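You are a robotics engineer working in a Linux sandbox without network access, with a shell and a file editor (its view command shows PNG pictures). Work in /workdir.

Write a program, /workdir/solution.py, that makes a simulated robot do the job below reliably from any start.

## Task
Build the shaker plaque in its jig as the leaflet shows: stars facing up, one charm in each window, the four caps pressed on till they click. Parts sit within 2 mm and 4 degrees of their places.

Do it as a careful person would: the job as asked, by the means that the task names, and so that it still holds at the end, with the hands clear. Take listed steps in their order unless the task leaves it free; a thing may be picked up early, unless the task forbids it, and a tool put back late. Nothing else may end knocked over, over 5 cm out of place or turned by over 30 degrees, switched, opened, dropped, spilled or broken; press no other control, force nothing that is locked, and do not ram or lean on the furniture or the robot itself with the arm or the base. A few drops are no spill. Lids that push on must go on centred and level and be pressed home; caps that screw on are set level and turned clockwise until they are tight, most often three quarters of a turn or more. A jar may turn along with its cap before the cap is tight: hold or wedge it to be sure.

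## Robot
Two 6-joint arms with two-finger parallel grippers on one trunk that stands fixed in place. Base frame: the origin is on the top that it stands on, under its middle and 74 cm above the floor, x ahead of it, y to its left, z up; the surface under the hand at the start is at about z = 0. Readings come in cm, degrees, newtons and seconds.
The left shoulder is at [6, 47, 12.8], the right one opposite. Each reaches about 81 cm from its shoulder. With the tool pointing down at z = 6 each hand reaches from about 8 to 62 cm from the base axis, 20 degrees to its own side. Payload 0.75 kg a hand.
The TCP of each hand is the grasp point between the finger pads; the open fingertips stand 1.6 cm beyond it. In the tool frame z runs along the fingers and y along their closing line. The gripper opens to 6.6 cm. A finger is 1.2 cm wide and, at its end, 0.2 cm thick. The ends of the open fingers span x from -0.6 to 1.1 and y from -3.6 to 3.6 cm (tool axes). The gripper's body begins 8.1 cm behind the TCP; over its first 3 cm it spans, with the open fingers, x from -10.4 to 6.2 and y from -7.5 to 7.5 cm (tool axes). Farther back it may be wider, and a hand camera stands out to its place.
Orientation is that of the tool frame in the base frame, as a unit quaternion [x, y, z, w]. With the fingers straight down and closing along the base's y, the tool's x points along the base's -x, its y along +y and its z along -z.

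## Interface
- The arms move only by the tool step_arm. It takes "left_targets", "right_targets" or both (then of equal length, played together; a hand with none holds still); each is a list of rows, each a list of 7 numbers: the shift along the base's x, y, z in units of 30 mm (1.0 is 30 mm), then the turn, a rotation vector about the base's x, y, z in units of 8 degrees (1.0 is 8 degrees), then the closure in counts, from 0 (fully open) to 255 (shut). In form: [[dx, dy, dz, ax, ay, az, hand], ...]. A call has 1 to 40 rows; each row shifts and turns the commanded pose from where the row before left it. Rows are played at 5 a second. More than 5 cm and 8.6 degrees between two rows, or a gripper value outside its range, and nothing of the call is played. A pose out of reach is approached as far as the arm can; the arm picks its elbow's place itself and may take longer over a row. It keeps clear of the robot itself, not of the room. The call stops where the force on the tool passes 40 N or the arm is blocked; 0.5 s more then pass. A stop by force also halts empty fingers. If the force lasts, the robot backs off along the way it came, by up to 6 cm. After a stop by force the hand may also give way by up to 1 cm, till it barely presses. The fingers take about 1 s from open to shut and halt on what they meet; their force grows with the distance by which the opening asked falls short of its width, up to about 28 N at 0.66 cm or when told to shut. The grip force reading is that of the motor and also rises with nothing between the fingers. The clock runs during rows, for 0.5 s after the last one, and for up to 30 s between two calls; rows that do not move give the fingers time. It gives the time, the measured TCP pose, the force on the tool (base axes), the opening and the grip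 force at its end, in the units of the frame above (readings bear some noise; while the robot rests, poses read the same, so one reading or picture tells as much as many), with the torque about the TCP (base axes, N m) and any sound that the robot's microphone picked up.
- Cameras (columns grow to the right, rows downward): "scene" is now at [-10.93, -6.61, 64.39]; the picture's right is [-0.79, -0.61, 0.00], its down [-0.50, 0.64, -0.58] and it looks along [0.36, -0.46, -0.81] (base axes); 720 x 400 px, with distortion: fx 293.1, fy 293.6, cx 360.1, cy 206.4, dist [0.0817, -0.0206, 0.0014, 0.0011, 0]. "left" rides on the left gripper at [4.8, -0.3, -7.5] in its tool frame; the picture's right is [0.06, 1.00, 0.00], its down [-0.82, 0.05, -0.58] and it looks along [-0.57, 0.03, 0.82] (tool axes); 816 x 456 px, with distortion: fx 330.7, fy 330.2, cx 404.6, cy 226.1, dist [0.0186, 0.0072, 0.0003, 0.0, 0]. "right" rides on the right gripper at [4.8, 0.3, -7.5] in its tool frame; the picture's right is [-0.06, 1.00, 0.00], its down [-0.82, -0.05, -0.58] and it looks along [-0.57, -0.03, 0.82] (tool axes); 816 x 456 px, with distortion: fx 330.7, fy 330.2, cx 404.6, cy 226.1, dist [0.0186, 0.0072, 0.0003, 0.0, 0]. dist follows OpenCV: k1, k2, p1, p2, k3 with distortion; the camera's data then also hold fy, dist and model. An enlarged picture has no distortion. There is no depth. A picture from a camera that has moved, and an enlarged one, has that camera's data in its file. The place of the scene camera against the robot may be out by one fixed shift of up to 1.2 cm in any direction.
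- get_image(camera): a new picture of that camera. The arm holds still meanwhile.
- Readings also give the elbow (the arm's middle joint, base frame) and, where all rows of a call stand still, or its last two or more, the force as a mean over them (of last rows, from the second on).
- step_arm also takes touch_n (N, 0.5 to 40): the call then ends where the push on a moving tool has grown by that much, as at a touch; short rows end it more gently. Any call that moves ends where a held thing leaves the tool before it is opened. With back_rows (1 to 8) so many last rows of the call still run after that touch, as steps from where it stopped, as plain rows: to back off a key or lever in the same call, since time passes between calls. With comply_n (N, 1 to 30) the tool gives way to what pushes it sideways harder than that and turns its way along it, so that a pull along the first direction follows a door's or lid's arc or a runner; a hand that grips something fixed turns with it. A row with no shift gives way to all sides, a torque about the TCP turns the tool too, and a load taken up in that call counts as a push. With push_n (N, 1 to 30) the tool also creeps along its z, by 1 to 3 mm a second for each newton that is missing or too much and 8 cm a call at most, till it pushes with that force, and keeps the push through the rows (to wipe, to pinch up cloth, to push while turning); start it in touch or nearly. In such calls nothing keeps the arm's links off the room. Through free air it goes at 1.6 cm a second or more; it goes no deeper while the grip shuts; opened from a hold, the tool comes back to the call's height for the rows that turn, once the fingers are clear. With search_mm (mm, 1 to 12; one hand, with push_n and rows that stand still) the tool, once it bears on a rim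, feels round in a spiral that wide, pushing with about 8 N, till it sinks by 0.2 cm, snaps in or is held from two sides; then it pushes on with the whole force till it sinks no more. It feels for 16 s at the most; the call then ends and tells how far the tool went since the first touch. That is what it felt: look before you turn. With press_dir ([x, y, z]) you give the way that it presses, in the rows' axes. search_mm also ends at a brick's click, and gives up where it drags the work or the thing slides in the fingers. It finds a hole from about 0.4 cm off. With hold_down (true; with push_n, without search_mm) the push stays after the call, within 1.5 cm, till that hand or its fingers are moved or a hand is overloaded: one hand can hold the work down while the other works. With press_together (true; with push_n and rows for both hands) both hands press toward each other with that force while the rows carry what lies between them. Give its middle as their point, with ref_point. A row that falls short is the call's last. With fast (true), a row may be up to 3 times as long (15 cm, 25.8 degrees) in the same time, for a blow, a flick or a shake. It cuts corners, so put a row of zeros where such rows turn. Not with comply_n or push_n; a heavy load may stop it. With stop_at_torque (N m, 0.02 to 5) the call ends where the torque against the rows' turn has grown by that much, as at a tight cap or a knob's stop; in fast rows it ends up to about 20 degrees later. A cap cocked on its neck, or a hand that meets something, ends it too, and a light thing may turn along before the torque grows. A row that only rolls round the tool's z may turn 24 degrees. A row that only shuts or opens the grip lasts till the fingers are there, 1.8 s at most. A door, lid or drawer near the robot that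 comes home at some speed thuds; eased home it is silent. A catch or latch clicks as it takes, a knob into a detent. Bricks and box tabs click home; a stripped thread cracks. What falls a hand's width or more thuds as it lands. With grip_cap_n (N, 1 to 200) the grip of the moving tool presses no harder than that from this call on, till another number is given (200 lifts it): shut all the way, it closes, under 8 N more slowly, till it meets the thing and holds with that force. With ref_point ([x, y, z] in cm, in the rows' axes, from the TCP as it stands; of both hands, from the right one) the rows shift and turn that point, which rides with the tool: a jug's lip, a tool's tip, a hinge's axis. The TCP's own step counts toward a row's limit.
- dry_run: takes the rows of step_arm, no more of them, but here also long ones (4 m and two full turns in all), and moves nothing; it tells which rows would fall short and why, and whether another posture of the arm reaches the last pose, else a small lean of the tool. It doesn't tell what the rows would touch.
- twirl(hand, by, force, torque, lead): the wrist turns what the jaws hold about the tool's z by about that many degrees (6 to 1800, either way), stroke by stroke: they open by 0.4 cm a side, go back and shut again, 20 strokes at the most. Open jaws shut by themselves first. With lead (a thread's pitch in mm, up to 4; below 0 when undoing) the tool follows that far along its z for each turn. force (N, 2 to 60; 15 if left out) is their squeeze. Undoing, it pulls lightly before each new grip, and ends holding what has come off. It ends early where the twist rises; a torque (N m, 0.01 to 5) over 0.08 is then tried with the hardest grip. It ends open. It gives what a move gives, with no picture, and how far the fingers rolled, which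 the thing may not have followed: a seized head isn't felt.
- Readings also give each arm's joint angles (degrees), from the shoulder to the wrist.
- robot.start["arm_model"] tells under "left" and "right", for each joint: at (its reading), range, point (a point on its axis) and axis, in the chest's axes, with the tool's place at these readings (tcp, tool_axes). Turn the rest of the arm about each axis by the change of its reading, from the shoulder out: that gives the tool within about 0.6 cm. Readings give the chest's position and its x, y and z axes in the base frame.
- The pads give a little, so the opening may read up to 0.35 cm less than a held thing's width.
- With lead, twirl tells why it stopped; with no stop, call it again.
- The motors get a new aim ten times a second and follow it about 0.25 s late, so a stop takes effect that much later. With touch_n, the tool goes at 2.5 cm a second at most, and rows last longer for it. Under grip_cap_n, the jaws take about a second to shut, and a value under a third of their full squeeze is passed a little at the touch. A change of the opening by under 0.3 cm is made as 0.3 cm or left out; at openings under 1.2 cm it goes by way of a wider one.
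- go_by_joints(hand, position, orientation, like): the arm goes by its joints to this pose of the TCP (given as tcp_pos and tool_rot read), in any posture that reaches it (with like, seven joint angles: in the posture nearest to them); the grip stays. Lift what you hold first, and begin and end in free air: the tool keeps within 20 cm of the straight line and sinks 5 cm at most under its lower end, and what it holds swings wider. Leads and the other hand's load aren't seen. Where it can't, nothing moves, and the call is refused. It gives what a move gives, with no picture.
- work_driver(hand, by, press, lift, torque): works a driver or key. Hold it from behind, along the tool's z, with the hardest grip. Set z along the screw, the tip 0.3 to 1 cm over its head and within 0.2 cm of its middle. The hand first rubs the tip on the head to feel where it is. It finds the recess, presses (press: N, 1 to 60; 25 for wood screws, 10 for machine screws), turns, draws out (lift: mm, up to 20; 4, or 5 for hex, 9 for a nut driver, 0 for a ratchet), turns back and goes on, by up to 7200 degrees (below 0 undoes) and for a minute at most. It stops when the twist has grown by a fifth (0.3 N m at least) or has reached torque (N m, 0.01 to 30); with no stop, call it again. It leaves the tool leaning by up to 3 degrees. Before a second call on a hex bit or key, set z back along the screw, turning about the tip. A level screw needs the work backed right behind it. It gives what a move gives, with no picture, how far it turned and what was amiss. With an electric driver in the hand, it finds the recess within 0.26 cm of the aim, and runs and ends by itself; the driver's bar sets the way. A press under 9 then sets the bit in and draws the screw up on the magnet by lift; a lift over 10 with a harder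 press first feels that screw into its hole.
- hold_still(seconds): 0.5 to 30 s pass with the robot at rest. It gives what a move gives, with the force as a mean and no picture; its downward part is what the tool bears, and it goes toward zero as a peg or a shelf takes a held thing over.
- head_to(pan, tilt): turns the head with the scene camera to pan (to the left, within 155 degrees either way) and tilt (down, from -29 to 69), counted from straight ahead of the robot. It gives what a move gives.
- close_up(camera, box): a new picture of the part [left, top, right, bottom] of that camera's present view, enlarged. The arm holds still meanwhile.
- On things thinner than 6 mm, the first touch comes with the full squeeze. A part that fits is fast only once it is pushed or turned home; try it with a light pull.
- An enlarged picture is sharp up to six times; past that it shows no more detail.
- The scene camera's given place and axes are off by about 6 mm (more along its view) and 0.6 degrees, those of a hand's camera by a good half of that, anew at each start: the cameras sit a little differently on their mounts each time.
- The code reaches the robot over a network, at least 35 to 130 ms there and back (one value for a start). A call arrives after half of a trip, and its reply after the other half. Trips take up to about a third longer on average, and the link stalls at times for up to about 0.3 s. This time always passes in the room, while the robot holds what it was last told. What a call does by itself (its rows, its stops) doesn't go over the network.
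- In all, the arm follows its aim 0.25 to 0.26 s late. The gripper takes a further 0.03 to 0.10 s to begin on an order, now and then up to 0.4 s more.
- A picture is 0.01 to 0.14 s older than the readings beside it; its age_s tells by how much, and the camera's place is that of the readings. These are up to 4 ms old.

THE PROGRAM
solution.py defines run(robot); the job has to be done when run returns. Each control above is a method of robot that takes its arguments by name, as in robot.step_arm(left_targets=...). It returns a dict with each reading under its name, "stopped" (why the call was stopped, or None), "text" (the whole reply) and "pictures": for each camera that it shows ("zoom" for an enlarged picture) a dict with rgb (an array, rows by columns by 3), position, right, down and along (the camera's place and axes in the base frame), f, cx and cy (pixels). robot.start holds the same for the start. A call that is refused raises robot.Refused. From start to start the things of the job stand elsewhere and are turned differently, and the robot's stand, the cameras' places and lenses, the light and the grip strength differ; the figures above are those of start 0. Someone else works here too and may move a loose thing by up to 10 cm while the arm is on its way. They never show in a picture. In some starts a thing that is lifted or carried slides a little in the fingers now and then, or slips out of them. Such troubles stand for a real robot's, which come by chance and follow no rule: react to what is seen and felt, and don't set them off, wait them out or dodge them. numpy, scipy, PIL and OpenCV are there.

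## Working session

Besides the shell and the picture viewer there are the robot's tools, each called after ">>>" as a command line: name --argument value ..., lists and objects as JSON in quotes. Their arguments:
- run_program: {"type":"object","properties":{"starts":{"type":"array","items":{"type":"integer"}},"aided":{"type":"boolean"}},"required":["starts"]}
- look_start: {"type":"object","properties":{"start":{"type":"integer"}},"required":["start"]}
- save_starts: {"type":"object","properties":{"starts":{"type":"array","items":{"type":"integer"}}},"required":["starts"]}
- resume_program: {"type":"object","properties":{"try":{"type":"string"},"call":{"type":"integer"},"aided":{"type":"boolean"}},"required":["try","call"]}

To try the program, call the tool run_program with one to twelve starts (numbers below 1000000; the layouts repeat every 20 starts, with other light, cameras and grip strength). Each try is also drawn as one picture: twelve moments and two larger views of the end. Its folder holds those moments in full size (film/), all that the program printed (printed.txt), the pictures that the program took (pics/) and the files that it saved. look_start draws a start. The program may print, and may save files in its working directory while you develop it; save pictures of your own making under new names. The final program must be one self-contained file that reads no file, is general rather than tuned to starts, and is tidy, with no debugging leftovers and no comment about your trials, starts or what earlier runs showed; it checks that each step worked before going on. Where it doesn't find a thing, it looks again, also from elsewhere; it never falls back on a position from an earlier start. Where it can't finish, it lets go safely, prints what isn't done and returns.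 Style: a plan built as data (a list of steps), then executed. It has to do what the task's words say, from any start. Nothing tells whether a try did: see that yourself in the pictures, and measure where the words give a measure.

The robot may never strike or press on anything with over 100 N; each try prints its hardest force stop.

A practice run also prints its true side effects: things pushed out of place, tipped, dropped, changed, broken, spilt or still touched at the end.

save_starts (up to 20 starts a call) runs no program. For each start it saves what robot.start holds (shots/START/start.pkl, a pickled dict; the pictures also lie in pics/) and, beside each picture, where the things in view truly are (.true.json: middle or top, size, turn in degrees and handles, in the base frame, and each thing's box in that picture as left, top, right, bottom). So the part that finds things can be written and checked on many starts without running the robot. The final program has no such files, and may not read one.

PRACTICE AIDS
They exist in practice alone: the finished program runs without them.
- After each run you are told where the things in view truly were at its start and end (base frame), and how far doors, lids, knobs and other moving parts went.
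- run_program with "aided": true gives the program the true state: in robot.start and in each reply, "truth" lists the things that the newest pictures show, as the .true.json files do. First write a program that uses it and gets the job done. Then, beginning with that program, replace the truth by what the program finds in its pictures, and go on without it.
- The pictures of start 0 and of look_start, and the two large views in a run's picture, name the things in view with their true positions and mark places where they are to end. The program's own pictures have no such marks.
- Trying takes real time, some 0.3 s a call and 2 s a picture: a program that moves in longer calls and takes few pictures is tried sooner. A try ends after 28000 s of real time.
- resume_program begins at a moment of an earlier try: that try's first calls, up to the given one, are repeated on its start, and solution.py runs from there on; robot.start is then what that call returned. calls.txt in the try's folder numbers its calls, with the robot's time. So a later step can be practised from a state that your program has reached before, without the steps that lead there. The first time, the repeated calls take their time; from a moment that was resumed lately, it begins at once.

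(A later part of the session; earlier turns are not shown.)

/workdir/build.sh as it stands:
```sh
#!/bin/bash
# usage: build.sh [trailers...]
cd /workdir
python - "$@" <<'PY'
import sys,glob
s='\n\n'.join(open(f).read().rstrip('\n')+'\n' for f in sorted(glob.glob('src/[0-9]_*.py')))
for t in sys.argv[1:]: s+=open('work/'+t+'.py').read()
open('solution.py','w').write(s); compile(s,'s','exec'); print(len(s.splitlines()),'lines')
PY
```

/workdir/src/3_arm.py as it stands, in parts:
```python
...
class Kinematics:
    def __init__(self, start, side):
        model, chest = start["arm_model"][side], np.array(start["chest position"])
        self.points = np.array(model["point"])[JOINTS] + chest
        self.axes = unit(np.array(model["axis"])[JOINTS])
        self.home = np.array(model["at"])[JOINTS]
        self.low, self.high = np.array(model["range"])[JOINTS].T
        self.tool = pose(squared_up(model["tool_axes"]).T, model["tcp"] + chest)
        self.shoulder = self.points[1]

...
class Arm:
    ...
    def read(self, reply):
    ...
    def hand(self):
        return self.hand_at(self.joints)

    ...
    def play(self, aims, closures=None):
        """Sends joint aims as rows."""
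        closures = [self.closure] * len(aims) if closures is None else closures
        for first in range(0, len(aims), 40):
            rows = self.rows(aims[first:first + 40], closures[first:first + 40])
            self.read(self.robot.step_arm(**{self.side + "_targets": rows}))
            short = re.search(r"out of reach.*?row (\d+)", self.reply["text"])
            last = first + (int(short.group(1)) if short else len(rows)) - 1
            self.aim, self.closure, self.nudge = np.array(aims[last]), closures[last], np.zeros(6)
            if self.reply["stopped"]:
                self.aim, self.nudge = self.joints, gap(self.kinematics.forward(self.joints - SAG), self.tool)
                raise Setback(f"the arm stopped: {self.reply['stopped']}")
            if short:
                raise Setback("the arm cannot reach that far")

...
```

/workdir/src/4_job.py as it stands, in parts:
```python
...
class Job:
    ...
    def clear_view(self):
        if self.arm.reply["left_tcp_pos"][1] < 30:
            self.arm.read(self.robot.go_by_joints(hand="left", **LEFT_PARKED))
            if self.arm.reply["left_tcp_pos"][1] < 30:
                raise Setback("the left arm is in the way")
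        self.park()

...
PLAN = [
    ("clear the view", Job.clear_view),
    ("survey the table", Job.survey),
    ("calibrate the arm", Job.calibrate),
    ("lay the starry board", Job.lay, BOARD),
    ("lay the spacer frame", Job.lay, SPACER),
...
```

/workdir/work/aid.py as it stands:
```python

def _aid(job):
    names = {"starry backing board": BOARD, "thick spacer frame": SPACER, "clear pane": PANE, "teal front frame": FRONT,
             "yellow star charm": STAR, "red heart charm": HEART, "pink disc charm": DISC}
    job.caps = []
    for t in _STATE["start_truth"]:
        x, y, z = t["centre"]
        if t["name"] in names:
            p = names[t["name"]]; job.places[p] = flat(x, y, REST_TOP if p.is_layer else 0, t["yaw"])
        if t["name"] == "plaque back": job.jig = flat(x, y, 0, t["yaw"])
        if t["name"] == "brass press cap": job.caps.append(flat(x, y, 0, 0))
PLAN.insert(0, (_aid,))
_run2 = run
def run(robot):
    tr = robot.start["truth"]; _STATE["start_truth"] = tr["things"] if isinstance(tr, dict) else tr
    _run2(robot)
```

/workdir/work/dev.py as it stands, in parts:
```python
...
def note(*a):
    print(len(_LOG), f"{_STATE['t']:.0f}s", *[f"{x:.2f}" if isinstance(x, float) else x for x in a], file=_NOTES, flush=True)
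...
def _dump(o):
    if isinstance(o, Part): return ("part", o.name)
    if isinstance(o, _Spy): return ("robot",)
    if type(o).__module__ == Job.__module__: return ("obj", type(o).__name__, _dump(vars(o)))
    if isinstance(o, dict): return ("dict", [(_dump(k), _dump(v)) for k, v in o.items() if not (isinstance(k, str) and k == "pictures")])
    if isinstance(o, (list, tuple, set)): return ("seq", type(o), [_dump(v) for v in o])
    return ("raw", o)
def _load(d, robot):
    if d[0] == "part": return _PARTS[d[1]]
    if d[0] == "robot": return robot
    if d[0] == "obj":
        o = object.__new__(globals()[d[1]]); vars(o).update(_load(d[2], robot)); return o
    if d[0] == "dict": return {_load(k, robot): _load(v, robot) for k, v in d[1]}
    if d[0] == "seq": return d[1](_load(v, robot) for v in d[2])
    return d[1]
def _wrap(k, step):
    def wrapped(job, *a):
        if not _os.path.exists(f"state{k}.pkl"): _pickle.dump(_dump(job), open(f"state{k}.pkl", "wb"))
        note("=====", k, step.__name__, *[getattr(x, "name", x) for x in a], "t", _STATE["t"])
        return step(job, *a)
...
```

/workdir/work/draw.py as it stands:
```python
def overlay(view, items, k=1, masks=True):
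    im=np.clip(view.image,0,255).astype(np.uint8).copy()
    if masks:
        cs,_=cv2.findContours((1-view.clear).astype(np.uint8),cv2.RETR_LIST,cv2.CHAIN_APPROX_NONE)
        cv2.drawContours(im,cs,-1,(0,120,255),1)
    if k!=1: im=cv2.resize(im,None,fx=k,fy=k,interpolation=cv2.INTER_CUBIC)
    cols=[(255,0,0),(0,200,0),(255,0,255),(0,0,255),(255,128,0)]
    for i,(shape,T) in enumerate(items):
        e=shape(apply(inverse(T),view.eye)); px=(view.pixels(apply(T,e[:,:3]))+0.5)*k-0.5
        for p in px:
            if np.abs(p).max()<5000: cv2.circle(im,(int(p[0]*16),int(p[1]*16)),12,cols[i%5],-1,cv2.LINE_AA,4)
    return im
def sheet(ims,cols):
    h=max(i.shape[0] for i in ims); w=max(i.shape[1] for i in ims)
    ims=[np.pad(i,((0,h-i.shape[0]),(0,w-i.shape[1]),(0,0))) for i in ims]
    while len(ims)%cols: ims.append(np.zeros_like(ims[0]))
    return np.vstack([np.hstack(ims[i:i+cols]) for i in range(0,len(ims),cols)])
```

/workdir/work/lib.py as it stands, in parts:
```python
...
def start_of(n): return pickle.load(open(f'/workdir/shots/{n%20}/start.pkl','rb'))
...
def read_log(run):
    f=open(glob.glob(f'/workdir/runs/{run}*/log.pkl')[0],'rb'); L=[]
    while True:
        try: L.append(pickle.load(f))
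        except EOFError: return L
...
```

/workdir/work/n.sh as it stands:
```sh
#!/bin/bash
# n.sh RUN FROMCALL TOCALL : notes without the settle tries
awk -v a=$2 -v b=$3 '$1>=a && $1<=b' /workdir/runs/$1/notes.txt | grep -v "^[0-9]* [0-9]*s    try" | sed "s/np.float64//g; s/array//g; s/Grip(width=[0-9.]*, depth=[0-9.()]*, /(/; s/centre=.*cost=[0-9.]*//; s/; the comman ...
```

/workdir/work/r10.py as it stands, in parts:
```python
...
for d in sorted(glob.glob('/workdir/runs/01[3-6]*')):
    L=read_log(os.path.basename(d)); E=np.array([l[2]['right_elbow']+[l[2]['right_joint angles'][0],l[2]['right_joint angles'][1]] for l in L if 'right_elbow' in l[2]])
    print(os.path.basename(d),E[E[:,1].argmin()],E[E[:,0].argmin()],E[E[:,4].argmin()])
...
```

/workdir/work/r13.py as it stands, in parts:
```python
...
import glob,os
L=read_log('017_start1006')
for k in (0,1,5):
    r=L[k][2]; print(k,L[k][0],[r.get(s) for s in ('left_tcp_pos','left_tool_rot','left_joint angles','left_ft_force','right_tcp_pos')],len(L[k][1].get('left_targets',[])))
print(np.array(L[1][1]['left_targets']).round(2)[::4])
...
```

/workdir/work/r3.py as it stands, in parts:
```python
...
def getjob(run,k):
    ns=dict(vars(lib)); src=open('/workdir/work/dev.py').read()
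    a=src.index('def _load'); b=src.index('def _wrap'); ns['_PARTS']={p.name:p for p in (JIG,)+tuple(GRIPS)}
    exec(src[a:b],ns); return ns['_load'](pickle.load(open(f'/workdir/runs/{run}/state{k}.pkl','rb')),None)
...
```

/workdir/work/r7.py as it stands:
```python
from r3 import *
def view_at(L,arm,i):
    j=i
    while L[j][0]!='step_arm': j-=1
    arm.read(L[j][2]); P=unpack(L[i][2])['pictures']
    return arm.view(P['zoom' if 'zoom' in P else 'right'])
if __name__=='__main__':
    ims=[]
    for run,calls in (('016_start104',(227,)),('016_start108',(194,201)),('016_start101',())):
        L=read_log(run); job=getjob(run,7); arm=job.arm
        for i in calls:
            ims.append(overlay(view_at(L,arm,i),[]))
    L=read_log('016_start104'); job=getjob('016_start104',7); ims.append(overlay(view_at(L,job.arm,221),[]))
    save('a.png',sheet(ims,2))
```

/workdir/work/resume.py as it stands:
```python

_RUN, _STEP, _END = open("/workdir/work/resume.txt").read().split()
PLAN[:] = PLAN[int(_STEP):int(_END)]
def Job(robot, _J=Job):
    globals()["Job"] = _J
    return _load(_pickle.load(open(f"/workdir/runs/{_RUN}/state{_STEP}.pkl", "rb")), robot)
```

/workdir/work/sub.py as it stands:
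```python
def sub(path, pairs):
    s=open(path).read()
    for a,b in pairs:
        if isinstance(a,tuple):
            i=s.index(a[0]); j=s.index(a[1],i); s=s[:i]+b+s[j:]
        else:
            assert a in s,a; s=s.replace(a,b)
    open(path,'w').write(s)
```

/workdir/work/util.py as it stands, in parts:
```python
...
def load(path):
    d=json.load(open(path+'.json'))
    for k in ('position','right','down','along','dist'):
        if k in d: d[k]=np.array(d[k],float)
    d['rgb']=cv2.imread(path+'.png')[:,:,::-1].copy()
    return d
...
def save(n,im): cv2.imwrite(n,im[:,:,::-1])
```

```bash
cd /workdir; nproc; ls -l --time-style=full-iso runs/018_start*/state0.pkl runs/018_start*/notes.txt runs/018_start*/film.png | awk '{print $7,$9}'; du -sh runs; df -h /workdir | tail -1; python - <<'E'
import sys; sys.path.insert(0,'work')
from sub import sub
sub('work/dev.py',[("""        note("=====",""","""        _pickle.dump(_dump(job), open(f"state{k}_{len(_LOG)}.pkl", "wb"))
        note("=====",""")])
open('work/resume.py','w').write('''
_RUN, _STEP, _END = open("/workdir/work/resume.txt").read().split()
PLAN[:] = PLAN[int(_STEP.split("_")[0]):int(_END)]
def Job(robot, _J=Job):
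    globals()["Job"] = _J
    job = _load(_pickle.load(open(f"/workdir/runs/{_RUN}/state{_STEP}.pkl", "rb")), robot)
    vars(job).setdefault("blocked", [])
    return job
''')
E
```

```text
2
00:00:00.000000000 runs/018_start1005/film.png
22:47:09.128103890 runs/018_start1005/notes.txt
22:29:41.596568396 runs/018_start1005/state0.pkl
00:00:00.000000000 runs/018_start1020/film.png
22:42:39.408094032 runs/018_start1020/notes.txt
22:29:41.421151256 runs/018_start1020/state0.pkl
00:00:00.000000000 runs/018_start22/film.png
22:41:59.832092585 runs/018_start22/notes.txt
22:29:40.891601818 runs/018_start22/state0.pkl
00:00:00.000000000 runs/018_start31/film.png
22:40:42.756089768 runs/018_start31/notes.txt
22:29:41.928405616 runs/018_start31/state0.pkl
3.2G	runs
/dev/vda        252G  4.7G   77G   6% /
```

```bash
cd /workdir; echo '{"from":1000,"layer":(0,12,90),"charm":(0,15,85),"cap":(1,12,85)}' > work/inject.txt; ./build.sh dev inject
```

```text
1847 lines
```

>>> run_program --starts '[1001,1004,1006,1007,1012,1018]' --aided true

```text
start 1001: the program ran to its end; ended at 1210 s after 715 calls; force stops 0; side effects: none; picture: runs/019_start1001/film.png
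truly, at the start (base frame, cm): starry backing board middle [38.0, -23.6, 1.6], turned -89.0 degrees; thick spacer frame middle [20.9, -43.8, 1.9], turned -90.0 degrees; clear pane middle [29.5, -43.6, 1.6], turned -97.0 degrees; teal front frame middle [38.2, -43.3, 1.6], turned -88.0 degrees; yellow star charm middle [45.4, -2.7, 0.5], turned 159.0 degrees; red heart charm middle [18.8, -3.2, 0.5], turned -54.0 degrees; pink disc charm middle [43.7, -8.6, 0.5], turned -138.0 degrees; brass press cap middle [35.6, -7.2, 0.7], turned -50.0 degrees; brass press cap middle [30.7, -2.9, 0.7], turned -56.0 degrees; brass press cap middle [39.5, -13.2, 0.7], turned 105.0 degrees; brass press cap middle [4.2, -19.8, 0.7], turned 99.0 degrees; keeper bar middle [38.9, 49.7, 0.5], turned -90.0 degrees; orange dotty washi roll middle [29.9, 44.3, 0.8], turned 127.0 degrees; teal dotty washi roll middle [29.9, 52.2, 0.8], turned -122.0 degrees; washi stand leaflet middle [58.3, 29.8, 13.3], turned -90.0 degrees; shaker plaque leaflet middle [58.3, -33.6, 13.3], turned -89.0 degrees
truly, at the end (base frame, cm): starry backing board middle [27.9, -23.3, 2.2], turned -90.0 degrees; thick spacer frame middle [27.8, -23.4, 2.8], turned -90.0 degrees; clear pane middle [27.9, -23.3, 3.5], turned -90.0 degrees; teal front frame middle [27.9, -23.4, 3.8], turned -90.0 degrees; yellow star charm middle [27.6, -19.4, 2.8], turned 124.0 degrees; red heart charm middle [27.7, -23.4, 2.8], turned -90.0 degrees; pink disc charm middle [27.6, -27.4, 2.8], turned -138.0 degrees; brass press cap middle [29.4, -16.4, 4.7], turned 60.0 degrees; brass press cap middle [26.2, -30.2, 4.7], turned -58.0 degrees; brass press cap middle [26.2, -16.4, 4.7], turned 102.0 degrees; brass press cap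 middle [29.4, -30.2, 4.7], turned 8.0 degrees; keeper bar middle [38.9, 49.7, 0.5], turned -90.0 degrees; orange dotty washi roll middle [29.9, 44.3, 0.8], turned 127.0 degrees; washi stand leaflet middle [58.3, 29.8, 13.3], turned -90.0 degrees; green dotty washi roll middle [21.9, 44.3, 0.8], turned -159.0 degrees; iron stand base middle [28.9, 29.7, 5.1], turned -90.0 degrees
Setback: injected slip
Setback: injected slip
Setback: the fingers do not get down beside the cap
Setback: injected slip
Setback: injected slip
The plaque is built.

start 1004: the program ran to its end; ended at 716 s after 460 calls; force stops 0; side effects: none; picture: runs/019_start1004/film.png
truly, at the start (base frame, cm): starry backing board middle [38.9, -23.2, 1.6], turned -90.0 degrees; thick spacer frame middle [20.9, -43.7, 1.9], turned -90.0 degrees; clear pane middle [29.0, -43.2, 1.6], turned -90.0 degrees; teal front frame middle [38.9, -43.7, 1.6], turned -90.0 degrees; yellow star charm middle [19.0, -19.3, 0.5], turned 57.0 degrees; red heart charm middle [30.0, -9.3, 0.5], turned -120.0 degrees; pink disc charm middle [41.4, -2.7, 0.5], turned 47.0 degrees; brass press cap middle [32.5, -1.8, 0.7], turned 172.0 degrees; brass press cap middle [37.4, -9.3, 0.7], turned 152.0 degrees; brass press cap middle [21.0, -13.7, 0.7], turned -74.0 degrees; brass press cap middle [14.8, -34.9, 0.7], turned -104.0 degrees; keeper bar middle [38.9, 49.8, 0.5], turned -90.0 degrees; orange dotty washi roll middle [29.9, 44.3, 0.8], turned 127.0 degrees; teal dotty washi roll middle [29.9, 52.3, 0.8], turned -122.0 degrees; plaque back middle [27.9, -23.2, 2.8], turned -90.0 degrees; washi stand leaflet middle [58.3, 29.8, 13.3], turned -90.0 degrees
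truly, at the end (base frame, cm): starry backing board middle [28.0, -23.3, 2.1], turned -90.0 degrees; thick spacer frame middle [27.8, -23.3, 2.8], turned -90.0 degrees; clear pane middle [27.9, -23.2, 3.4], turned -90.0 degrees; teal front frame middle [27.9, -23.2, 3.8], turned -90.0 degrees; yellow star charm middle [27.8, -19.0, 2.7], turned 54.0 degrees; red heart charm middle [27.9, -23.3, 2.7], turned -90.0 degrees; pink disc charm middle [27.7, -27.3, 2.7], turned 47.0 degrees; brass press cap middle [32.5, -1.8, 0.7], turned 172.0 degrees; brass press cap middle [37.4, -9.3, 0.7], turned 152.0 degrees; brass press cap middle [21.0, -13.7, 0.7], turned -74.0 degrees; brass press cap middle [28.9, -20.1, 4.3], turned -156.0 degrees; keeper bar middle [38.9, 49.8, 0.5], turned -90.0 degrees; orange dotty washi roll middle [29.9, 44.3, 0.8], turned 127.0 degrees; teal dotty washi roll middle [29.9, 52.3, 0.8], turned -122.0 degrees; washi stand leaflet middle [58.3, 29.8, 13.3], turned -90.0 degrees; green dotty washi roll middle [21.9, 44.3, 0.8], turned -159.0 degrees
Setback: injected slip
Setback: the cap has moved
Setback: the cap has moved
Setback: the cap has moved
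Setback: the cap has moved
Setback: the cap has moved
Setback: the cap has moved
Setback: the cap has moved
Setback: the cap has moved
Not done: press on cap 1; press on cap 2; press on cap 3; press on cap 4.

start 1006: the program ran to its end; ended at 35 s after 28 calls; force stops 0; side effects: none; picture: runs/019_start1006/film.png
truly, at the start (base frame, cm): starry backing board middle [38.0, -24.0, 1.6], turned -92.0 degrees; thick spacer frame middle [20.9, -43.7, 1.9], turned -90.0 degrees; clear pane middle [29.9, -44.0, 1.6], turned -86.0 degrees; teal front frame middle [39.4, -43.6, 1.6], turned -96.0 degrees; yellow star charm middle [30.7, -6.2, 0.5], turned 8.0 degrees; red heart charm middle [9.8, -5.6, 0.5], turned -93.0 degrees; pink disc charm middle [6.9, -19.9, 0.5], turned -177.0 degrees; brass press cap middle [36.9, -11.7, 0.7], turned 146.0 degrees; brass press cap middle [24.2, -2.4, 0.7], turned 5.0 degrees; brass press cap middle [16.1, 10.5, 0.7], turned -34.0 degrees; brass press cap middle [15.3, -23.8, 0.7], turned -18.0 degrees; yellow dotty washi roll middle [29.9, 7.3, 0.8], turned 164.0 degrees; red dotty washi roll middle [21.9, 7.3, 0.8], turned 90.0 degrees; thumb nut middle [38.9, 10.8, 0.7], turned 90.0 degrees; blue dotty washi roll middle [29.9, 15.3, 0.8], turned -85.0 degrees; pink dotty washi roll middle [21.9, 15.3, 0.8], turned -11.0 degrees
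truly, at the end (base frame, cm): starry backing board middle [38.0, -24.0, 1.6], turned -92.0 degrees; thick spacer frame middle [20.9, -43.7, 1.9], turned -90.0 degrees; clear pane middle [29.9, -44.0, 1.6], turned -86.0 degrees; teal front frame middle [39.4, -43.6, 1.6], turned -96.0 degrees; yellow star charm middle [30.7, -6.2, 0.5], turned 8.0 degrees; red heart charm middle [9.8, -5.6, 0.5], turned -93.0 degrees; pink disc charm middle [6.9, -19.9, 0.5], turned -177.0 degrees; brass press cap middle [36.9, -11.7, 0.7], turned 146.0 degrees; brass press cap middle [24.2, -2.4, 0.7], turned 5.0 degrees; brass press cap middle [16.1, 10.5, 0.7], turned -34.0 degrees; brass press cap middle [15.3, -23.8, 0.7], turned -18.0 degrees; wooden spindle middle [39.9, 20.8, 3.7], turned 90.0 degrees; thumb nut middle [38.9, 10.8, 0.7], turned 90.0 degrees; yellow dotty washi roll middle [29.9, 7.3, 0.8], turned 164.0 degrees; blue dotty washi roll middle [29.9, 15.3, 0.8], turned -85.0 degrees; washi stand leaflet middle [58.3, 29.8, 13.3], turned -90.0 degrees
Setback: the left arm is in the way
Setback: the left arm is in the way
Setback: the left arm is in the way
Setback: the left arm is in the way
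Setback: the left arm is in the way
Setback: the left arm is in the way
Setback: the left arm is in the way
Setback: the left arm is in the way
Setback: the left arm is in the way
Not done: clear the view; survey the table; calibrate the arm; lay the starry board; lay the spacer frame; put in the star charm; put in the heart charm; put in the disc charm; lay the clear pane; lay the front frame; press on cap 1; press on cap 2; press on cap 3; press on cap 4.

start 1007: the program ran to its end; ended at 1098 s after 675 calls; force stops 0; side effects: none; picture: runs/019_start1007/film.png
truly, at the start (base frame, cm): starry backing board middle [38.9, -23.2, 1.6], turned -90.0 degrees; thick spacer frame middle [20.9, -43.8, 1.9], turned -90.0 degrees; clear pane middle [30.2, -43.5, 1.6], turned -90.0 degrees; teal front frame middle [39.6, -44.4, 1.6], turned -87.0 degrees; yellow star charm middle [12.8, -27.4, 0.5], turned -128.0 degrees; red heart charm middle [28.7, -9.0, 0.5], turned -65.0 degrees; pink disc charm middle [13.4, -32.7, 0.5], turned 116.0 degrees; brass press cap middle [38.2, -9.3, 0.7], turned -78.0 degrees; brass press cap middle [34.7, -4.7, 0.7], turned 126.0 degrees; brass press cap middle [14.7, -11.5, 0.7], turned 155.0 degrees; brass press cap middle [39.2, -1.1, 0.7], turned -166.0 degrees; keeper bar middle [38.9, 49.7, 0.5], turned -90.0 degrees; orange dotty washi roll middle [29.9, 44.3, 0.8], turned 127.0 degrees; teal dotty washi roll middle [29.9, 52.2, 0.8], turned -122.0 degrees; washi stand leaflet middle [58.3, 29.8, 13.3], turned -90.0 degrees; green dotty washi roll middle [21.9, 44.3, 0.8], turned -159.0 degrees
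truly, at the end (base frame, cm): starry backing board middle [27.8, -23.4, 2.2], turned -90.0 degrees; thick spacer frame middle [27.9, -23.3, 2.8], turned -90.0 degrees; clear pane middle [27.9, -23.3, 3.5], turned -90.0 degrees; teal front frame middle [27.8, -23.3, 3.8], turned -90.0 degrees; yellow star charm middle [28.0, -19.4, 2.8], turned -162.0 degrees; red heart charm middle [27.9, -23.4, 2.8], turned -90.0 degrees; pink disc charm middle [28.0, -27.3, 2.8], turned 116.0 degrees; brass press cap middle [29.4, -16.4, 4.7], turned 116.0 degrees; brass press cap middle [26.2, -16.4, 4.7], turned -152.0 degrees; brass press cap middle [26.2, -30.2, 4.7], turned -130.0 degrees; brass press cap middle [28.2, -32.3, 2.3], turned 153.0 degrees; keeper bar middle [38.9, 49.7, 0.5], turned -90.0 degrees; orange dotty washi roll middle [29.9, 44.3, 0.8], turned 127.0 degrees; teal dotty washi roll middle [29.9, 52.2, 0.8], turned -122.0 degrees; washi stand leaflet middle [58.3, 29.8, 13.3], turned -90.0 degrees; green dotty washi roll middle [21.9, 44.3, 0.8], turned -159.0 degrees
Setback: injected slip
Setback: injected slip
Setback: the cap has moved
Setback: injected slip
Setback: injected slip
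Setback: the cap has moved
Setback: the cap has moved
Setback: the cap is not where it should be
Setback: the cap has moved
Setback: the cap has moved
Setback: the cap is not where it should be
Setback: the cap has moved
Setback: the cap is not where it should be
Not done: press on cap 4.

start 1012: the program ran to its end; ended at 929 s after 572 calls; force stops 0; side effects: none; picture: runs/019_start1012/film.png
truly, at the start (base frame, cm): starry backing board middle [43.9, -23.2, 1.6], turned -90.0 degrees; thick spacer frame middle [25.9, -43.7, 1.9], turned -90.0 degrees; clear pane middle [35.0, -43.2, 1.6], turned -83.0 degrees; teal front frame middle [43.3, -43.5, 1.6], turned -85.0 degrees; yellow star charm middle [19.1, 3.5, 0.5], turned -112.0 degrees; red heart charm middle [34.1, -9.3, 0.5], turned -86.0 degrees; pink disc charm middle [25.3, -25.9, 0.5], turned 93.0 degrees; brass press cap middle [39.9, -7.2, 0.7], turned 122.0 degrees; brass press cap middle [46.5, -2.7, 0.7], turned 31.0 degrees; brass press cap middle [20.2, -7.1, 0.7], turned 30.0 degrees; brass press cap middle [41.1, -11.7, 0.7], turned 1.0 degrees; orange dotty washi roll middle [34.9, 44.3, 0.8], turned 127.0 degrees; keeper bar middle [43.9, 49.8, 0.5], turned -90.0 degrees; teal dotty washi roll middle [34.9, 52.3, 0.8], turned -122.0 degrees; plaque back middle [32.9, -23.2, 2.8], turned -90.0 degrees; green dotty washi roll middle [26.9, 44.3, 0.8], turned -159.0 degrees
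truly, at the end (base frame, cm): starry backing board middle [32.8, -23.2, 2.2], turned -90.0 degrees; thick spacer frame middle [32.8, -23.3, 2.8], turned -90.0 degrees; clear pane middle [32.9, -23.2, 3.5], turned -90.0 degrees; teal front frame middle [32.9, -23.4, 3.8], turned -90.0 degrees; yellow star charm middle [32.8, -19.2, 2.8], turned -90.0 degrees; red heart charm middle [32.7, -23.3, 2.8], turned -90.0 degrees; pink disc charm middle [32.7, -27.3, 2.8], turned 94.0 degrees; brass press cap middle [32.2, -32.4, 2.4], turned -92.0 degrees; brass press cap middle [46.5, -2.7, 0.7], turned 31.0 degrees; brass press cap middle [34.4, -16.4, 4.7], turned 31.0 degrees; brass press cap middle [31.2, -16.4, 4.7], turned -47.0 degrees; orange dotty washi roll middle [34.9, 44.3, 0.8], turned 127.0 degrees; keeper bar middle [43.9, 49.8, 0.5], turned -90.0 degrees; teal dotty washi roll middle [34.9, 52.3, 0.8], turned -122.0 degrees; green dotty washi roll middle [26.9, 44.3, 0.8], turned -159.0 degrees; iron stand base middle [33.9, 29.8, 5.1], turned -90.0 degrees
Setback: injected slip
Setback: injected slip
Setback: injected slip
Setback: the cap has moved
Setback: the cap has moved
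Setback: the cap has moved
Setback: the cap has moved
Setback: the cap has moved
Setback: the cap has moved
Setback: the cap has moved
Setback: the cap is not where it should be
Not done: press on cap 3; press on cap 4.

start 1018: the program ran to its end; ended at 462 s after 269 calls; force stops 0; side effects: none; picture: runs/019_start1018/film.png
truly, at the start (base frame, cm): starry backing board middle [38.6, -23.4, 1.6], turned -85.0 degrees; thick spacer frame middle [20.9, -43.8, 1.9], turned -90.0 degrees; clear pane middle [30.2, -43.3, 1.6], turned -93.0 degrees; teal front frame middle [39.5, -43.8, 1.6], turned -94.0 degrees; yellow star charm middle [8.3, -18.6, 0.5], turned -58.0 degrees; red heart charm middle [25.4, -6.4, 0.5], turned -61.0 degrees; pink disc charm middle [35.4, 6.5, 0.5], turned 95.0 degrees; brass press cap middle [32.9, -9.1, 0.7], turned -105.0 degrees; brass press cap middle [11.5, -28.2, 0.7], turned 141.0 degrees; brass press cap middle [12.1, -11.9, 0.7], turned 32.0 degrees; brass press cap middle [44.4, -24.5, 0.7], turned -48.0 degrees; keeper bar middle [38.9, 49.7, 0.5], turned -90.0 degrees; orange dotty washi roll middle [29.9, 44.3, 0.8], turned 127.0 degrees; washi stand leaflet middle [58.3, 29.8, 13.3], turned -90.0 degrees; green dotty washi roll middle [21.9, 44.3, 0.8], turned -159.0 degrees; iron stand base middle [28.9, 29.7, 5.1], turned -90.0 degrees
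truly, at the end (base frame, cm): starry backing board middle [27.8, -23.2, 2.2], turned -90.0 degrees; thick spacer frame middle [24.3, -7.3, 0.5], turned -13.0 degrees; clear pane middle [30.2, -43.3, 1.6], turned -93.0 degrees; teal front frame middle [39.5, -43.8, 1.6], turned -94.0 degrees; yellow star charm middle [27.9, -19.2, 2.8], turned -90.0 degrees; red heart charm middle [24.6, -7.1, 0.5], turned -60.0 degrees; pink disc charm middle [35.4, 6.5, 0.5], turned 95.0 degrees; brass press cap middle [33.0, -9.1, 0.7], turned -105.0 degrees; brass press cap middle [11.5, -28.2, 0.7], turned 141.0 degrees; brass press cap middle [12.1, -11.9, 0.7], turned 32.0 degrees; brass press cap middle [44.4, -24.5, 0.7], turned -48.0 degrees; keeper bar middle [38.9, 49.7, 0.5], turned -90.0 degrees; orange dotty washi roll middle [29.9, 44.3, 0.8], turned 127.0 degrees; teal dotty washi roll middle [29.9, 52.2, 0.8], turned -122.0 degrees; washi stand leaflet middle [58.3, 29.8, 13.3], turned -90.0 degrees; green dotty washi roll middle [21.9, 44.3, 0.8], turned -159.0 degrees
Setback: something is in the way of the hand
Setback: something is in the way of the hand
Setback: something is in the way of the hand
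Setback: the fingers do not get down beside the heart charm
Setback: the fingers do not get down beside the heart charm
Setback: the fingers do not get down beside the heart charm
Setback: the fingers do not get down beside the heart charm
Setback: the fingers do not get down beside the heart charm
Setback: the fingers do not get down beside the heart charm
Not done: put in the heart charm; put in the disc charm; lay the clear pane; lay the front frame; press on cap 1; press on cap 2; press on cap 3; press on cap 4.
```

```bash
cd /workdir; a=$(grep "===== 5" runs/019_start1018/notes.txt | head -1 | cut -d' ' -f1); work/n.sh 019_start1018 $a 185 170; cd work; python - <<'E'
from lib import *
L=read_log('019_start1006')
for n,k,r in L[:4]: print(n,k if n!='step_arm' else '',r['left_tcp_pos'],r['left_joint angles'],r.get('stopped'),r.get('text','')[:400].replace('\n',' | '))
E
```

```text
94 155s measure spacer frame 0.14 [0.96] 2 [ 27.22 -22.34 2.25] -93.63 0.23
94 155s laid [ 0.02 0.05 -0.1 0.14 0.13 -0.59]
94 155s tint 0.0073125362
94 155s ===== 5 put_in star charm t 154.80
95 155s grip 96.00 0.00 2.25 cost 9.43 clash 0
98 160s measure star charm 0.93 [0.99] 2 [ 7.73 -16.73 0.04] 11.50 0.04
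98 160s truth (([ 8.3, -18.6, 0.5]), {'tilt': 0})
99 160s grip 83.50 0.00 2.25 cost 3.25 clash 0
102 163s measure star charm 0.90 [1.] 2 [ 7.73 -16.74 0.05] 11.43 0.07
106 175s at grip [-0.05 -0.04 0.06 0.26 0.01 -0.15] [ 0.5 -0.5 1. ]
107 177s shut 2.18 33.80 [ 0.01 -0.03 0.06 0.17 -0.06 -0.15]
112 184s in hand star charm [0.97] [-0.05 0.06 0.01 0.14 -0.26 -0.52] 2.18
114 184s seated [0.92] [-0.05 0.05 -0.08 -0.02 0.04 -0.63]
119 195s in hand star charm [0.95] [ 0. -0.01 -0. -0.02 -0.14 -0.13] 2.18
120 198s at window [ 0.02 -0.03 0.09 -0.18 -0.07 -0.06] [-1.2 -1.4 1.1]
125 218s measure star charm 0.69 [0.96] 2 [ 27.29 -18.46 2.35] 50.45 0.10
125 218s seated [0.56] [-0.08 -0.09 0.07 0.02 0.02 0.26]
125 218s placed [-0.02 -0.15 -0.06 0.12 0.16 -0.78] (([ 27.9, -19.2, 2.8]), {'tilt': 0})
125 218s ===== 6 put_in heart charm t 218.00
126 218s grip 124.00 0.00 2.08 cost 58.64 clash 0
129 223s measure heart charm 0.29 [0.51] 7 [25.57 -5.63 0.57] -64.93 9.86
129 223s truth (([25.4, -6.4, 0.5]), {'tilt': 0})
131 228s spot heart charm [(0.84, [26.2, -5.8], 72)]
132 228s grip 72.00 0.00 2.08 cost 8.14 clash 0
135 232s measure heart charm 0.88 [0.72] 2 [25.65 -5.47 0.02] -63.62 0.01
136 232s grip 116.38 0.00 2.08 cost 51.69 clash 0
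139 237s measure heart charm 0.80 [0.84] 2 [25.71 -5.32 0. ] -63.76 0.03
142 246s SETBACK something is in the way of the hand
145 252s ===== 6 put_in heart charm t 251.50
146 252s grip 26.24 0.00 2.30 cost 98.46 clash 0
149 256s measure heart charm 0.83 [1.] 2 [25.54 -5.48 0. ] -63.29 0.05
150 256s grip 26.71 0.00 2.30 cost 98.10 clash 0
153 259s measure heart charm 0.81 [1.] 2 [25.52 -5.46 0.01] -63.23 0.05
156 268s SETBACK something is in the way of the hand
159 273s ===== 6 put_in heart charm t 272.90
160 273s grip 116.77 0.00 2.08 cost 1051.93 clash 0
163 278s measure heart charm 0.85 [0.86] 2 [25.44 -5.55 0.01] -63.80 0.05
164 278s grip 116.20 0.00 2.08 cost 1059.65 clash 0
167 280s measure heart charm 0.82 [0.86] 2 [25.45 -5.52 -0.01] -63.80 0.04
170 289s SETBACK something is in the way of the hand
173 294s ===== 6 put_in heart charm t 294.50
174 294s grip 26.20 0.00 2.30 cost 1098.70 clash 0
177 299s measure heart charm 0.84 [0.99] 2 [25.1 -5.58 0.01] -64.40 0.06
178 299s grip 25.60 0.00 2.30 cost 1107.99 clash 0
181 302s measure heart charm 0.80 [0.99] 2 [25.08 -5.58 0.01] -64.37 0.05
start {} [28.83, -0.82, 21.57] [64.5, 50.6, 0.0, 10.8, 0.0, 119.5, 64.3] None time_s: 0.0 | left_tcp_pos: [28.83, -0.82, 21.57] | left_tool_rot: [0.002, 1.0, 0.008, -0.004] | left_ft_force: [0.2, 0.0, -0.6] | left_wrist_torque: [0.12, 0.06, 0.0] | left_gripper_width: 6.59 | left_grasp_force: 0.0 | left_joint angles: [64.5, 50.6, 0.0, 10.8, 0.0, 119.5, 64.3] | left_elbow: [17.6, 22.71, 27.19] | right_tcp_pos: [34.91, -48.6, 30.77] | right_tool_rot: [0.0, 1.0, -0.001, -0.006] | right_ft_force: [-0
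go_by_joints {'hand': 'left', 'position': [34, 45, 26], 'orientation': [0, 1, 0, 0], 'like': [4, -12, 0, 98, 0, 94, 4]} [41.36, 10.17, 25.5] [46.1, 50.6, 0.0, 2.0, 0.1, 126.7, 46.2] None time_s: 2.6 | left_tcp_pos: [41.36, 10.17, 25.5] | left_tool_rot: [-0.001, 1.0, -0.005, 0.004] | left_ft_force: [0.2, -1.0, -2.0] | left_wrist_torque: [-0.06, -0.06, 0.02] | left_gripper_width: 6.59 | left_grasp_force: 0.0 | left_joint angles: [46.1, 50.6, 0.0, 2.0, 0.1, 126.7, 46.2] | left_elbow: [24.71, 27.59, 27.19] | right_tcp_pos: [34.89, -48.61, 30.77] | right_tool_rot: [0.0, 1.0, -0.001, -0.006] | right_ft_force
step_arm  [41.36, 10.17, 25.58] [46.1, 50.6, 0.0, 1.9, 0.1, 126.7, 46.2] None time_s: 3.9 | left_tcp_pos: [41.36, 10.17, 25.58] | left_tool_rot: [-0.001, 1.0, -0.006, 0.005] | left_ft_force: [0.4, -0.6, -1.0] | left_mean force: [0.84, -0.7, -1.49] | left_wrist_torque: [-0.04, -0.08, -0.02] | left_gripper_width: 6.59 | left_grasp_force: 0.0 | left_joint angles: [46.1, 50.6, 0.0, 1.9, 0.1, 126.7, 46.2] | left_elbow: [24.72, 27.61, 27.3] | right_tcp_pos: [34.89, -48.61, 30.77] | right_tool_rot: [0.
step_arm  [41.35, 10.18, 25.63] [46.1, 50.5, 0.0, 1.9, 0.1, 126.7, 46.2] None time_s: 5.3 | left_tcp_pos: [41.35, 10.18, 25.63] | left_tool_rot: [-0.001, 1.0, -0.006, 0.005] | left_ft_force: [0.1, -0.6, -1.6] | left_mean force: [0.5, -0.28, -1.7] | left_wrist_torque: [-0.04, -0.06, 0.0] | left_gripper_width: 6.59 | left_grasp_force: 0.1 | left_joint angles: [46.1, 50.5, 0.0, 1.9, 0.1, 126.7, 46.2] | left_elbow: [24.72, 27.61, 27.3] | right_tcp_pos: [34.89, -48.61, 30.78] | right_tool_rot: [0.0, 
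```

```bash
cd /workdir/work; python - <<'E'
from lib import *
L=read_log('019_start1006')
for n,k,r in L[1:2]+L[4:5]: print(r['text'][400:].replace('\n',' | ')[-700:])
for n,k,r in L: 
    if n=='go_by_joints': print(r['left_tcp_pos'],r['left_joint angles'])
print(L[0][2]['arm_model']['left'])
for n in range(20):
    s=start_of(n); print(n,s['left_tcp_pos'],s['left_joint angles'],s['right_tcp_pos'],s['right_joint angles'])
L=read_log('017_start1006')
for n,k,r in L[:3]: print(n,r['left_tcp_pos'],r['left_joint angles'],r.get('stopped'))
E
cat > q2.py <<'E'
from r7 import *
run='019_start1018'; L=read_log(run); job=getjob(run,5); arm=job.arm
ims=[overlay(view_at(L,arm,i),[])[::2,::2] for i in (113,118,124,125,128,134)]
save('a.png',sheet(ims,3))
for i in range(114,126):
    n,k,r=L[i]
    if n=='step_arm': arm.read(r); print(i,len(k['right_targets']),r['time_s'],arm.hand[:3,3],r['right_gripper_width'],r['right_grasp_force'],arm.force,k['right_targets'][-1][-1],r.get('heard'))
E
python q2.py
```

```text
: [-0.6, -0.2, -1.1] | right_wrist_torque: [-0.01, -0.05, 0.0] | right_gripper_width: 6.59 | right_grasp_force: 0.0 | right_joint angles: [-3.0, -11.1, 0.0, 86.9, -0.2, 104.9, -3.1] | right_elbow: [6.1, -47.0, 43.39] | chest position: [-0.02, 0.02, 12.8] | chest axes: [[1.0, 0.0, 0.0], [0.0, 1.0, 0.0], [0.0, 0.0, 1.0]] | head pan, tilt: [-43.4, 59.8]
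 [-0.7, 0.2, -0.8] | right_wrist_torque: [0.03, -0.03, 0.0] | right_gripper_width: 6.59 | right_grasp_force: 0.1 | right_joint angles: [-3.0, -11.1, 0.0, 86.9, -0.2, 104.9, -3.1] | right_elbow: [6.1, -47.0, 43.39] | chest position: [-0.02, 0.02, 12.8] | chest axes: [[1.0, 0.0, 0.0], [0.0, 1.0, 0.0], [0.0, 0.0, 1.0]] | head pan, tilt: [-43.4, 59.8]
[41.36, 10.17, 25.5] [46.1, 50.6, 0.0, 2.0, 0.1, 126.7, 46.2]
[41.33, 10.19, 25.65] [46.1, 50.5, 0.0, 1.8, 0.1, 126.7, 46.2]
[41.3, 10.2, 25.77] [46.1, 50.4, 0.0, 1.7, 0.1, 126.7, 46.2]
[41.3, 10.24, 25.89] [46.1, 50.3, 0.0, 1.7, 0.1, 126.7, 46.2]
[41.27, 10.24, 25.97] [46.1, 50.2, 0.0, 1.6, 0.1, 126.8, 46.2]
[41.27, 10.25, 26.04] [46.1, 50.2, 0.0, 1.6, 0.1, 126.8, 46.2]
[41.24, 10.27, 26.1] [46.1, 50.1, 0.0, 1.6, 0.1, 126.8, 46.2]
[41.24, 10.28, 26.16] [46.1, 50.1, 0.0, 1.5, 0.2, 126.8, 46.2]
[41.24, 10.29, 26.22] [46.1, 50.0, 0.0, 1.5, 0.2, 126.8, 46.2]
{'at': [64.47, 50.64, 0.0, 10.84, 0.03, 119.49, 64.25], 'range': [[-175.0, 175.0], [-104.0, 70.0], [0.0, 0.0], [2.0, 178.0], [-175.0, 175.0], [-105.0, 126.0], [-175.0, 175.0]], 'point': [[6.0, 47.0, -4.8], [6.0, 47.0, 0.0], [6.0, 47.0, 0.0], [17.62, 22.66, 14.42], [25.2, 6.8, 23.97], [28.98, -1.13, 28.75], [28.9, -0.97, 18.27]], 'axis': [[0.0, 0.0, -1.0], [0.9024, 0.4309, 0.0], [0.0, 0.0, 0.0], [0.9024, 0.4309, 0.0], [-0.3786, 0.7929, -0.4774], [0.9025, 0.4307, -0.0005], [0.0078, -0.0152, 0.9999]], 'slides': [False, False, False, False, False, False, False], 'tcp': [28.83, -0.82, 8.78], 'tool_axes': [[-1.0, 0.0033, 0.007], [0.0034, 0.9999, 0.0152], [-0.007, 0.0152, -0.9999]]}
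0 [39.55, 46.98, 20.34] [0.2, -3.8, 0.0, 99.2, -0.1, 85.4, -0.2] [28.31, -42.11, 30.57] [12.3, -22.4, 0.0, 97.5, 0.1, 105.6, 12.2]
1 [39.52, 47.07, 20.32] [-0.1, -3.8, 0.0, 99.2, 0.0, 85.4, -0.2] [25.4, -33.26, 34.17] [35.3, -18.6, 0.0, 87.1, 0.0, 112.2, 35.2]
2 [28.83, -0.24, 21.71] [64.2, 43.5, 0.0, 24.6, 0.1, 112.9, 63.8] [29.35, -43.32, 24.37] [9.0, -22.8, 0.0, 109.8, -0.1, 93.6, 8.9]
3 [39.59, 46.97, 23.99] [0.1, -3.9, 0.0, 92.4, -0.2, 92.4, -0.2] [37.18, -39.61, 24.55] [13.3, -6.8, 0.0, 94.4, 0.0, 93.2, 13.1]
4 [28.84, -0.6, 21.64] [64.4, 47.0, 0.0, 18.0, 0.0, 116.1, 64.1] [33.0, -46.85, 32.71] [0.4, -13.6, 0.0, 85.5, -0.1, 108.9, 0.2]
5 [39.59, 47.04, 24.71] [-0.1, -3.8, 0.0, 90.9, 0.0, 93.8, -0.2] [36.34, -44.86, 25.27] [4.2, -9.9, 0.0, 96.3, -0.2, 94.3, 4.0]
6 [39.5, 46.99, 20.28] [0.1, -3.8, 0.0, 99.3, -0.1, 85.4, 0.1] [27.87, -40.92, 32.79] [15.6, -21.5, 0.0, 92.3, 0.0, 109.9, 15.5]
7 [39.58, 47.01, 24.18] [0.1, -3.9, 0.0, 91.9, -0.1, 92.8, 0.0] [34.26, -35.94, 24.7] [21.4, -10.0, 0.0, 97.5, -0.1, 93.3, 21.2]
8 [39.68, 46.99, 27.07] [0.1, -3.4, 0.0, 85.8, -0.2, 98.2, -0.1] [34.97, -43.23, 27.55] [7.4, -11.7, 0.0, 93.8, 0.0, 98.6, 7.2]
9 [39.56, 46.96, 20.33] [0.2, -3.8, 0.0, 99.2, -0.2, 85.4, 0.1] [25.39, -33.29, 34.92] [35.3, -18.0, 0.0, 85.1, 0.0, 113.7, 35.2]
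10 [39.63, 46.98, 28.73] [0.1, -2.7, 0.0, 81.9, -0.1, 101.8, 0.1] [26.82, -39.43, 29.29] [20.1, -24.2, 0.0, 101.4, -0.1, 103.6, 20.0]
11 [39.51, 46.98, 20.3] [0.2, -3.8, 0.0, 99.3, -0.2, 85.4, 0.2] [34.85, -48.56, 34.02] [-3.1, -9.2, 0.0, 78.5, -0.1, 111.5, -3.1]
12 [39.64, 46.96, 27.51] [0.1, -3.2, 0.0, 84.8, -0.1, 99.3, 0.1] [36.13, -43.44, 28.09] [6.7, -9.4, 0.0, 90.4, 0.1, 99.8, 6.6]
13 [39.55, 47.12, 20.38] [-0.1, -3.8, 0.0, 99.2, -0.1, 85.4, -0.2] [30.78, -41.02, 31.14] [13.5, -17.2, 0.0, 92.0, 0.0, 106.0, 13.5]
14 [39.52, 46.95, 20.34] [0.1, -3.8, 0.0, 99.2, -0.1, 85.4, 0.1] [31.11, -48.03, 30.38] [-2.3, -18.3, 0.0, 94.4, -0.1, 104.6, -2.3]
15 [39.6, 47.08, 26.28] [0.0, -3.6, 0.0, 87.6, -0.2, 96.8, -0.1] [29.8, -34.96, 26.96] [26.8, -16.6, 0.0, 99.5, 0.0, 97.8, 26.6]
16 [39.68, 46.96, 28.58] [0.1, -2.8, 0.0, 82.3, -0.1, 101.4, 0.1] [29.17, -36.04, 29.04] [25.4, -17.9, 0.0, 96.7, 0.0, 101.9, 25.2]
17 [39.65, 46.94, 25.34] [0.2, -3.7, 0.0, 89.6, -0.1, 95.0, 0.1] [34.12, -45.66, 25.92] [2.7, -14.1, 0.0, 99.2, 0.1, 95.5, 2.5]
18 [39.62, 46.95, 27.07] [0.2, -3.3, 0.0, 85.8, -0.1, 98.4, 0.1] [37.15, -45.14, 27.65] [3.5, -7.9, 0.0, 89.7, -0.2, 99.0, 3.4]
19 [39.57, 46.96, 20.37] [0.2, -3.8, 0.0, 99.1, -0.1, 85.4, 0.2] [27.41, -31.67, 34.82] [35.7, -13.3, 0.0, 80.9, -0.1, 113.2, 35.6]
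start [28.83, -0.82, 21.57] [64.5, 50.6, 0.0, 10.8, 0.0, 119.5, 64.3] None
step_arm [39.87, 9.07, 26.32] [48.2, 49.8, 0.0, 1.7, 0.0, 126.8, 48.4] stopped in row 21 (left hand): the arm was blocked; the commanded pose is now the measured one
step_arm [39.87, 9.07, 26.32] [48.2, 49.8, 0.0, 1.7, 0.0, 126.8, 48.4] None
115 14 188.1 [ 27.44 -18.15   4.79] 2.18 33.5 [-0.4 -1.6  1.1] 255.0 None
116 14 191.6 [ 27.68 -18.19   4.29] 2.18 33.0 [-1.5 -0.5  0. ] 255.0 None
117 14 195.0 [ 27.54 -18.22   4.07] 2.18 32.8 [-0.8 -1.1  0.5] 255.0 None
120 11 198.2 [ 27.42 -18.35   2.95] 2.18 33.3 [-1.2 -1.4  1.1] 255.0 None
121 6 200.2 [ 27.43 -18.35   2.93] 2.66 0.2 [-0.4 -1.3  0.9] 148.74999999999997 None
122 7 202.2 [ 27.28 -18.62   5.23] 2.66 0.0 [ 0.1 -0.2 -2. ] 148.74999999999997 None
123 4 218.0 [ 27.28 -18.44   5.62] 2.7 0.2 [-0.8  0.4 -0.8] 0.0 None
```

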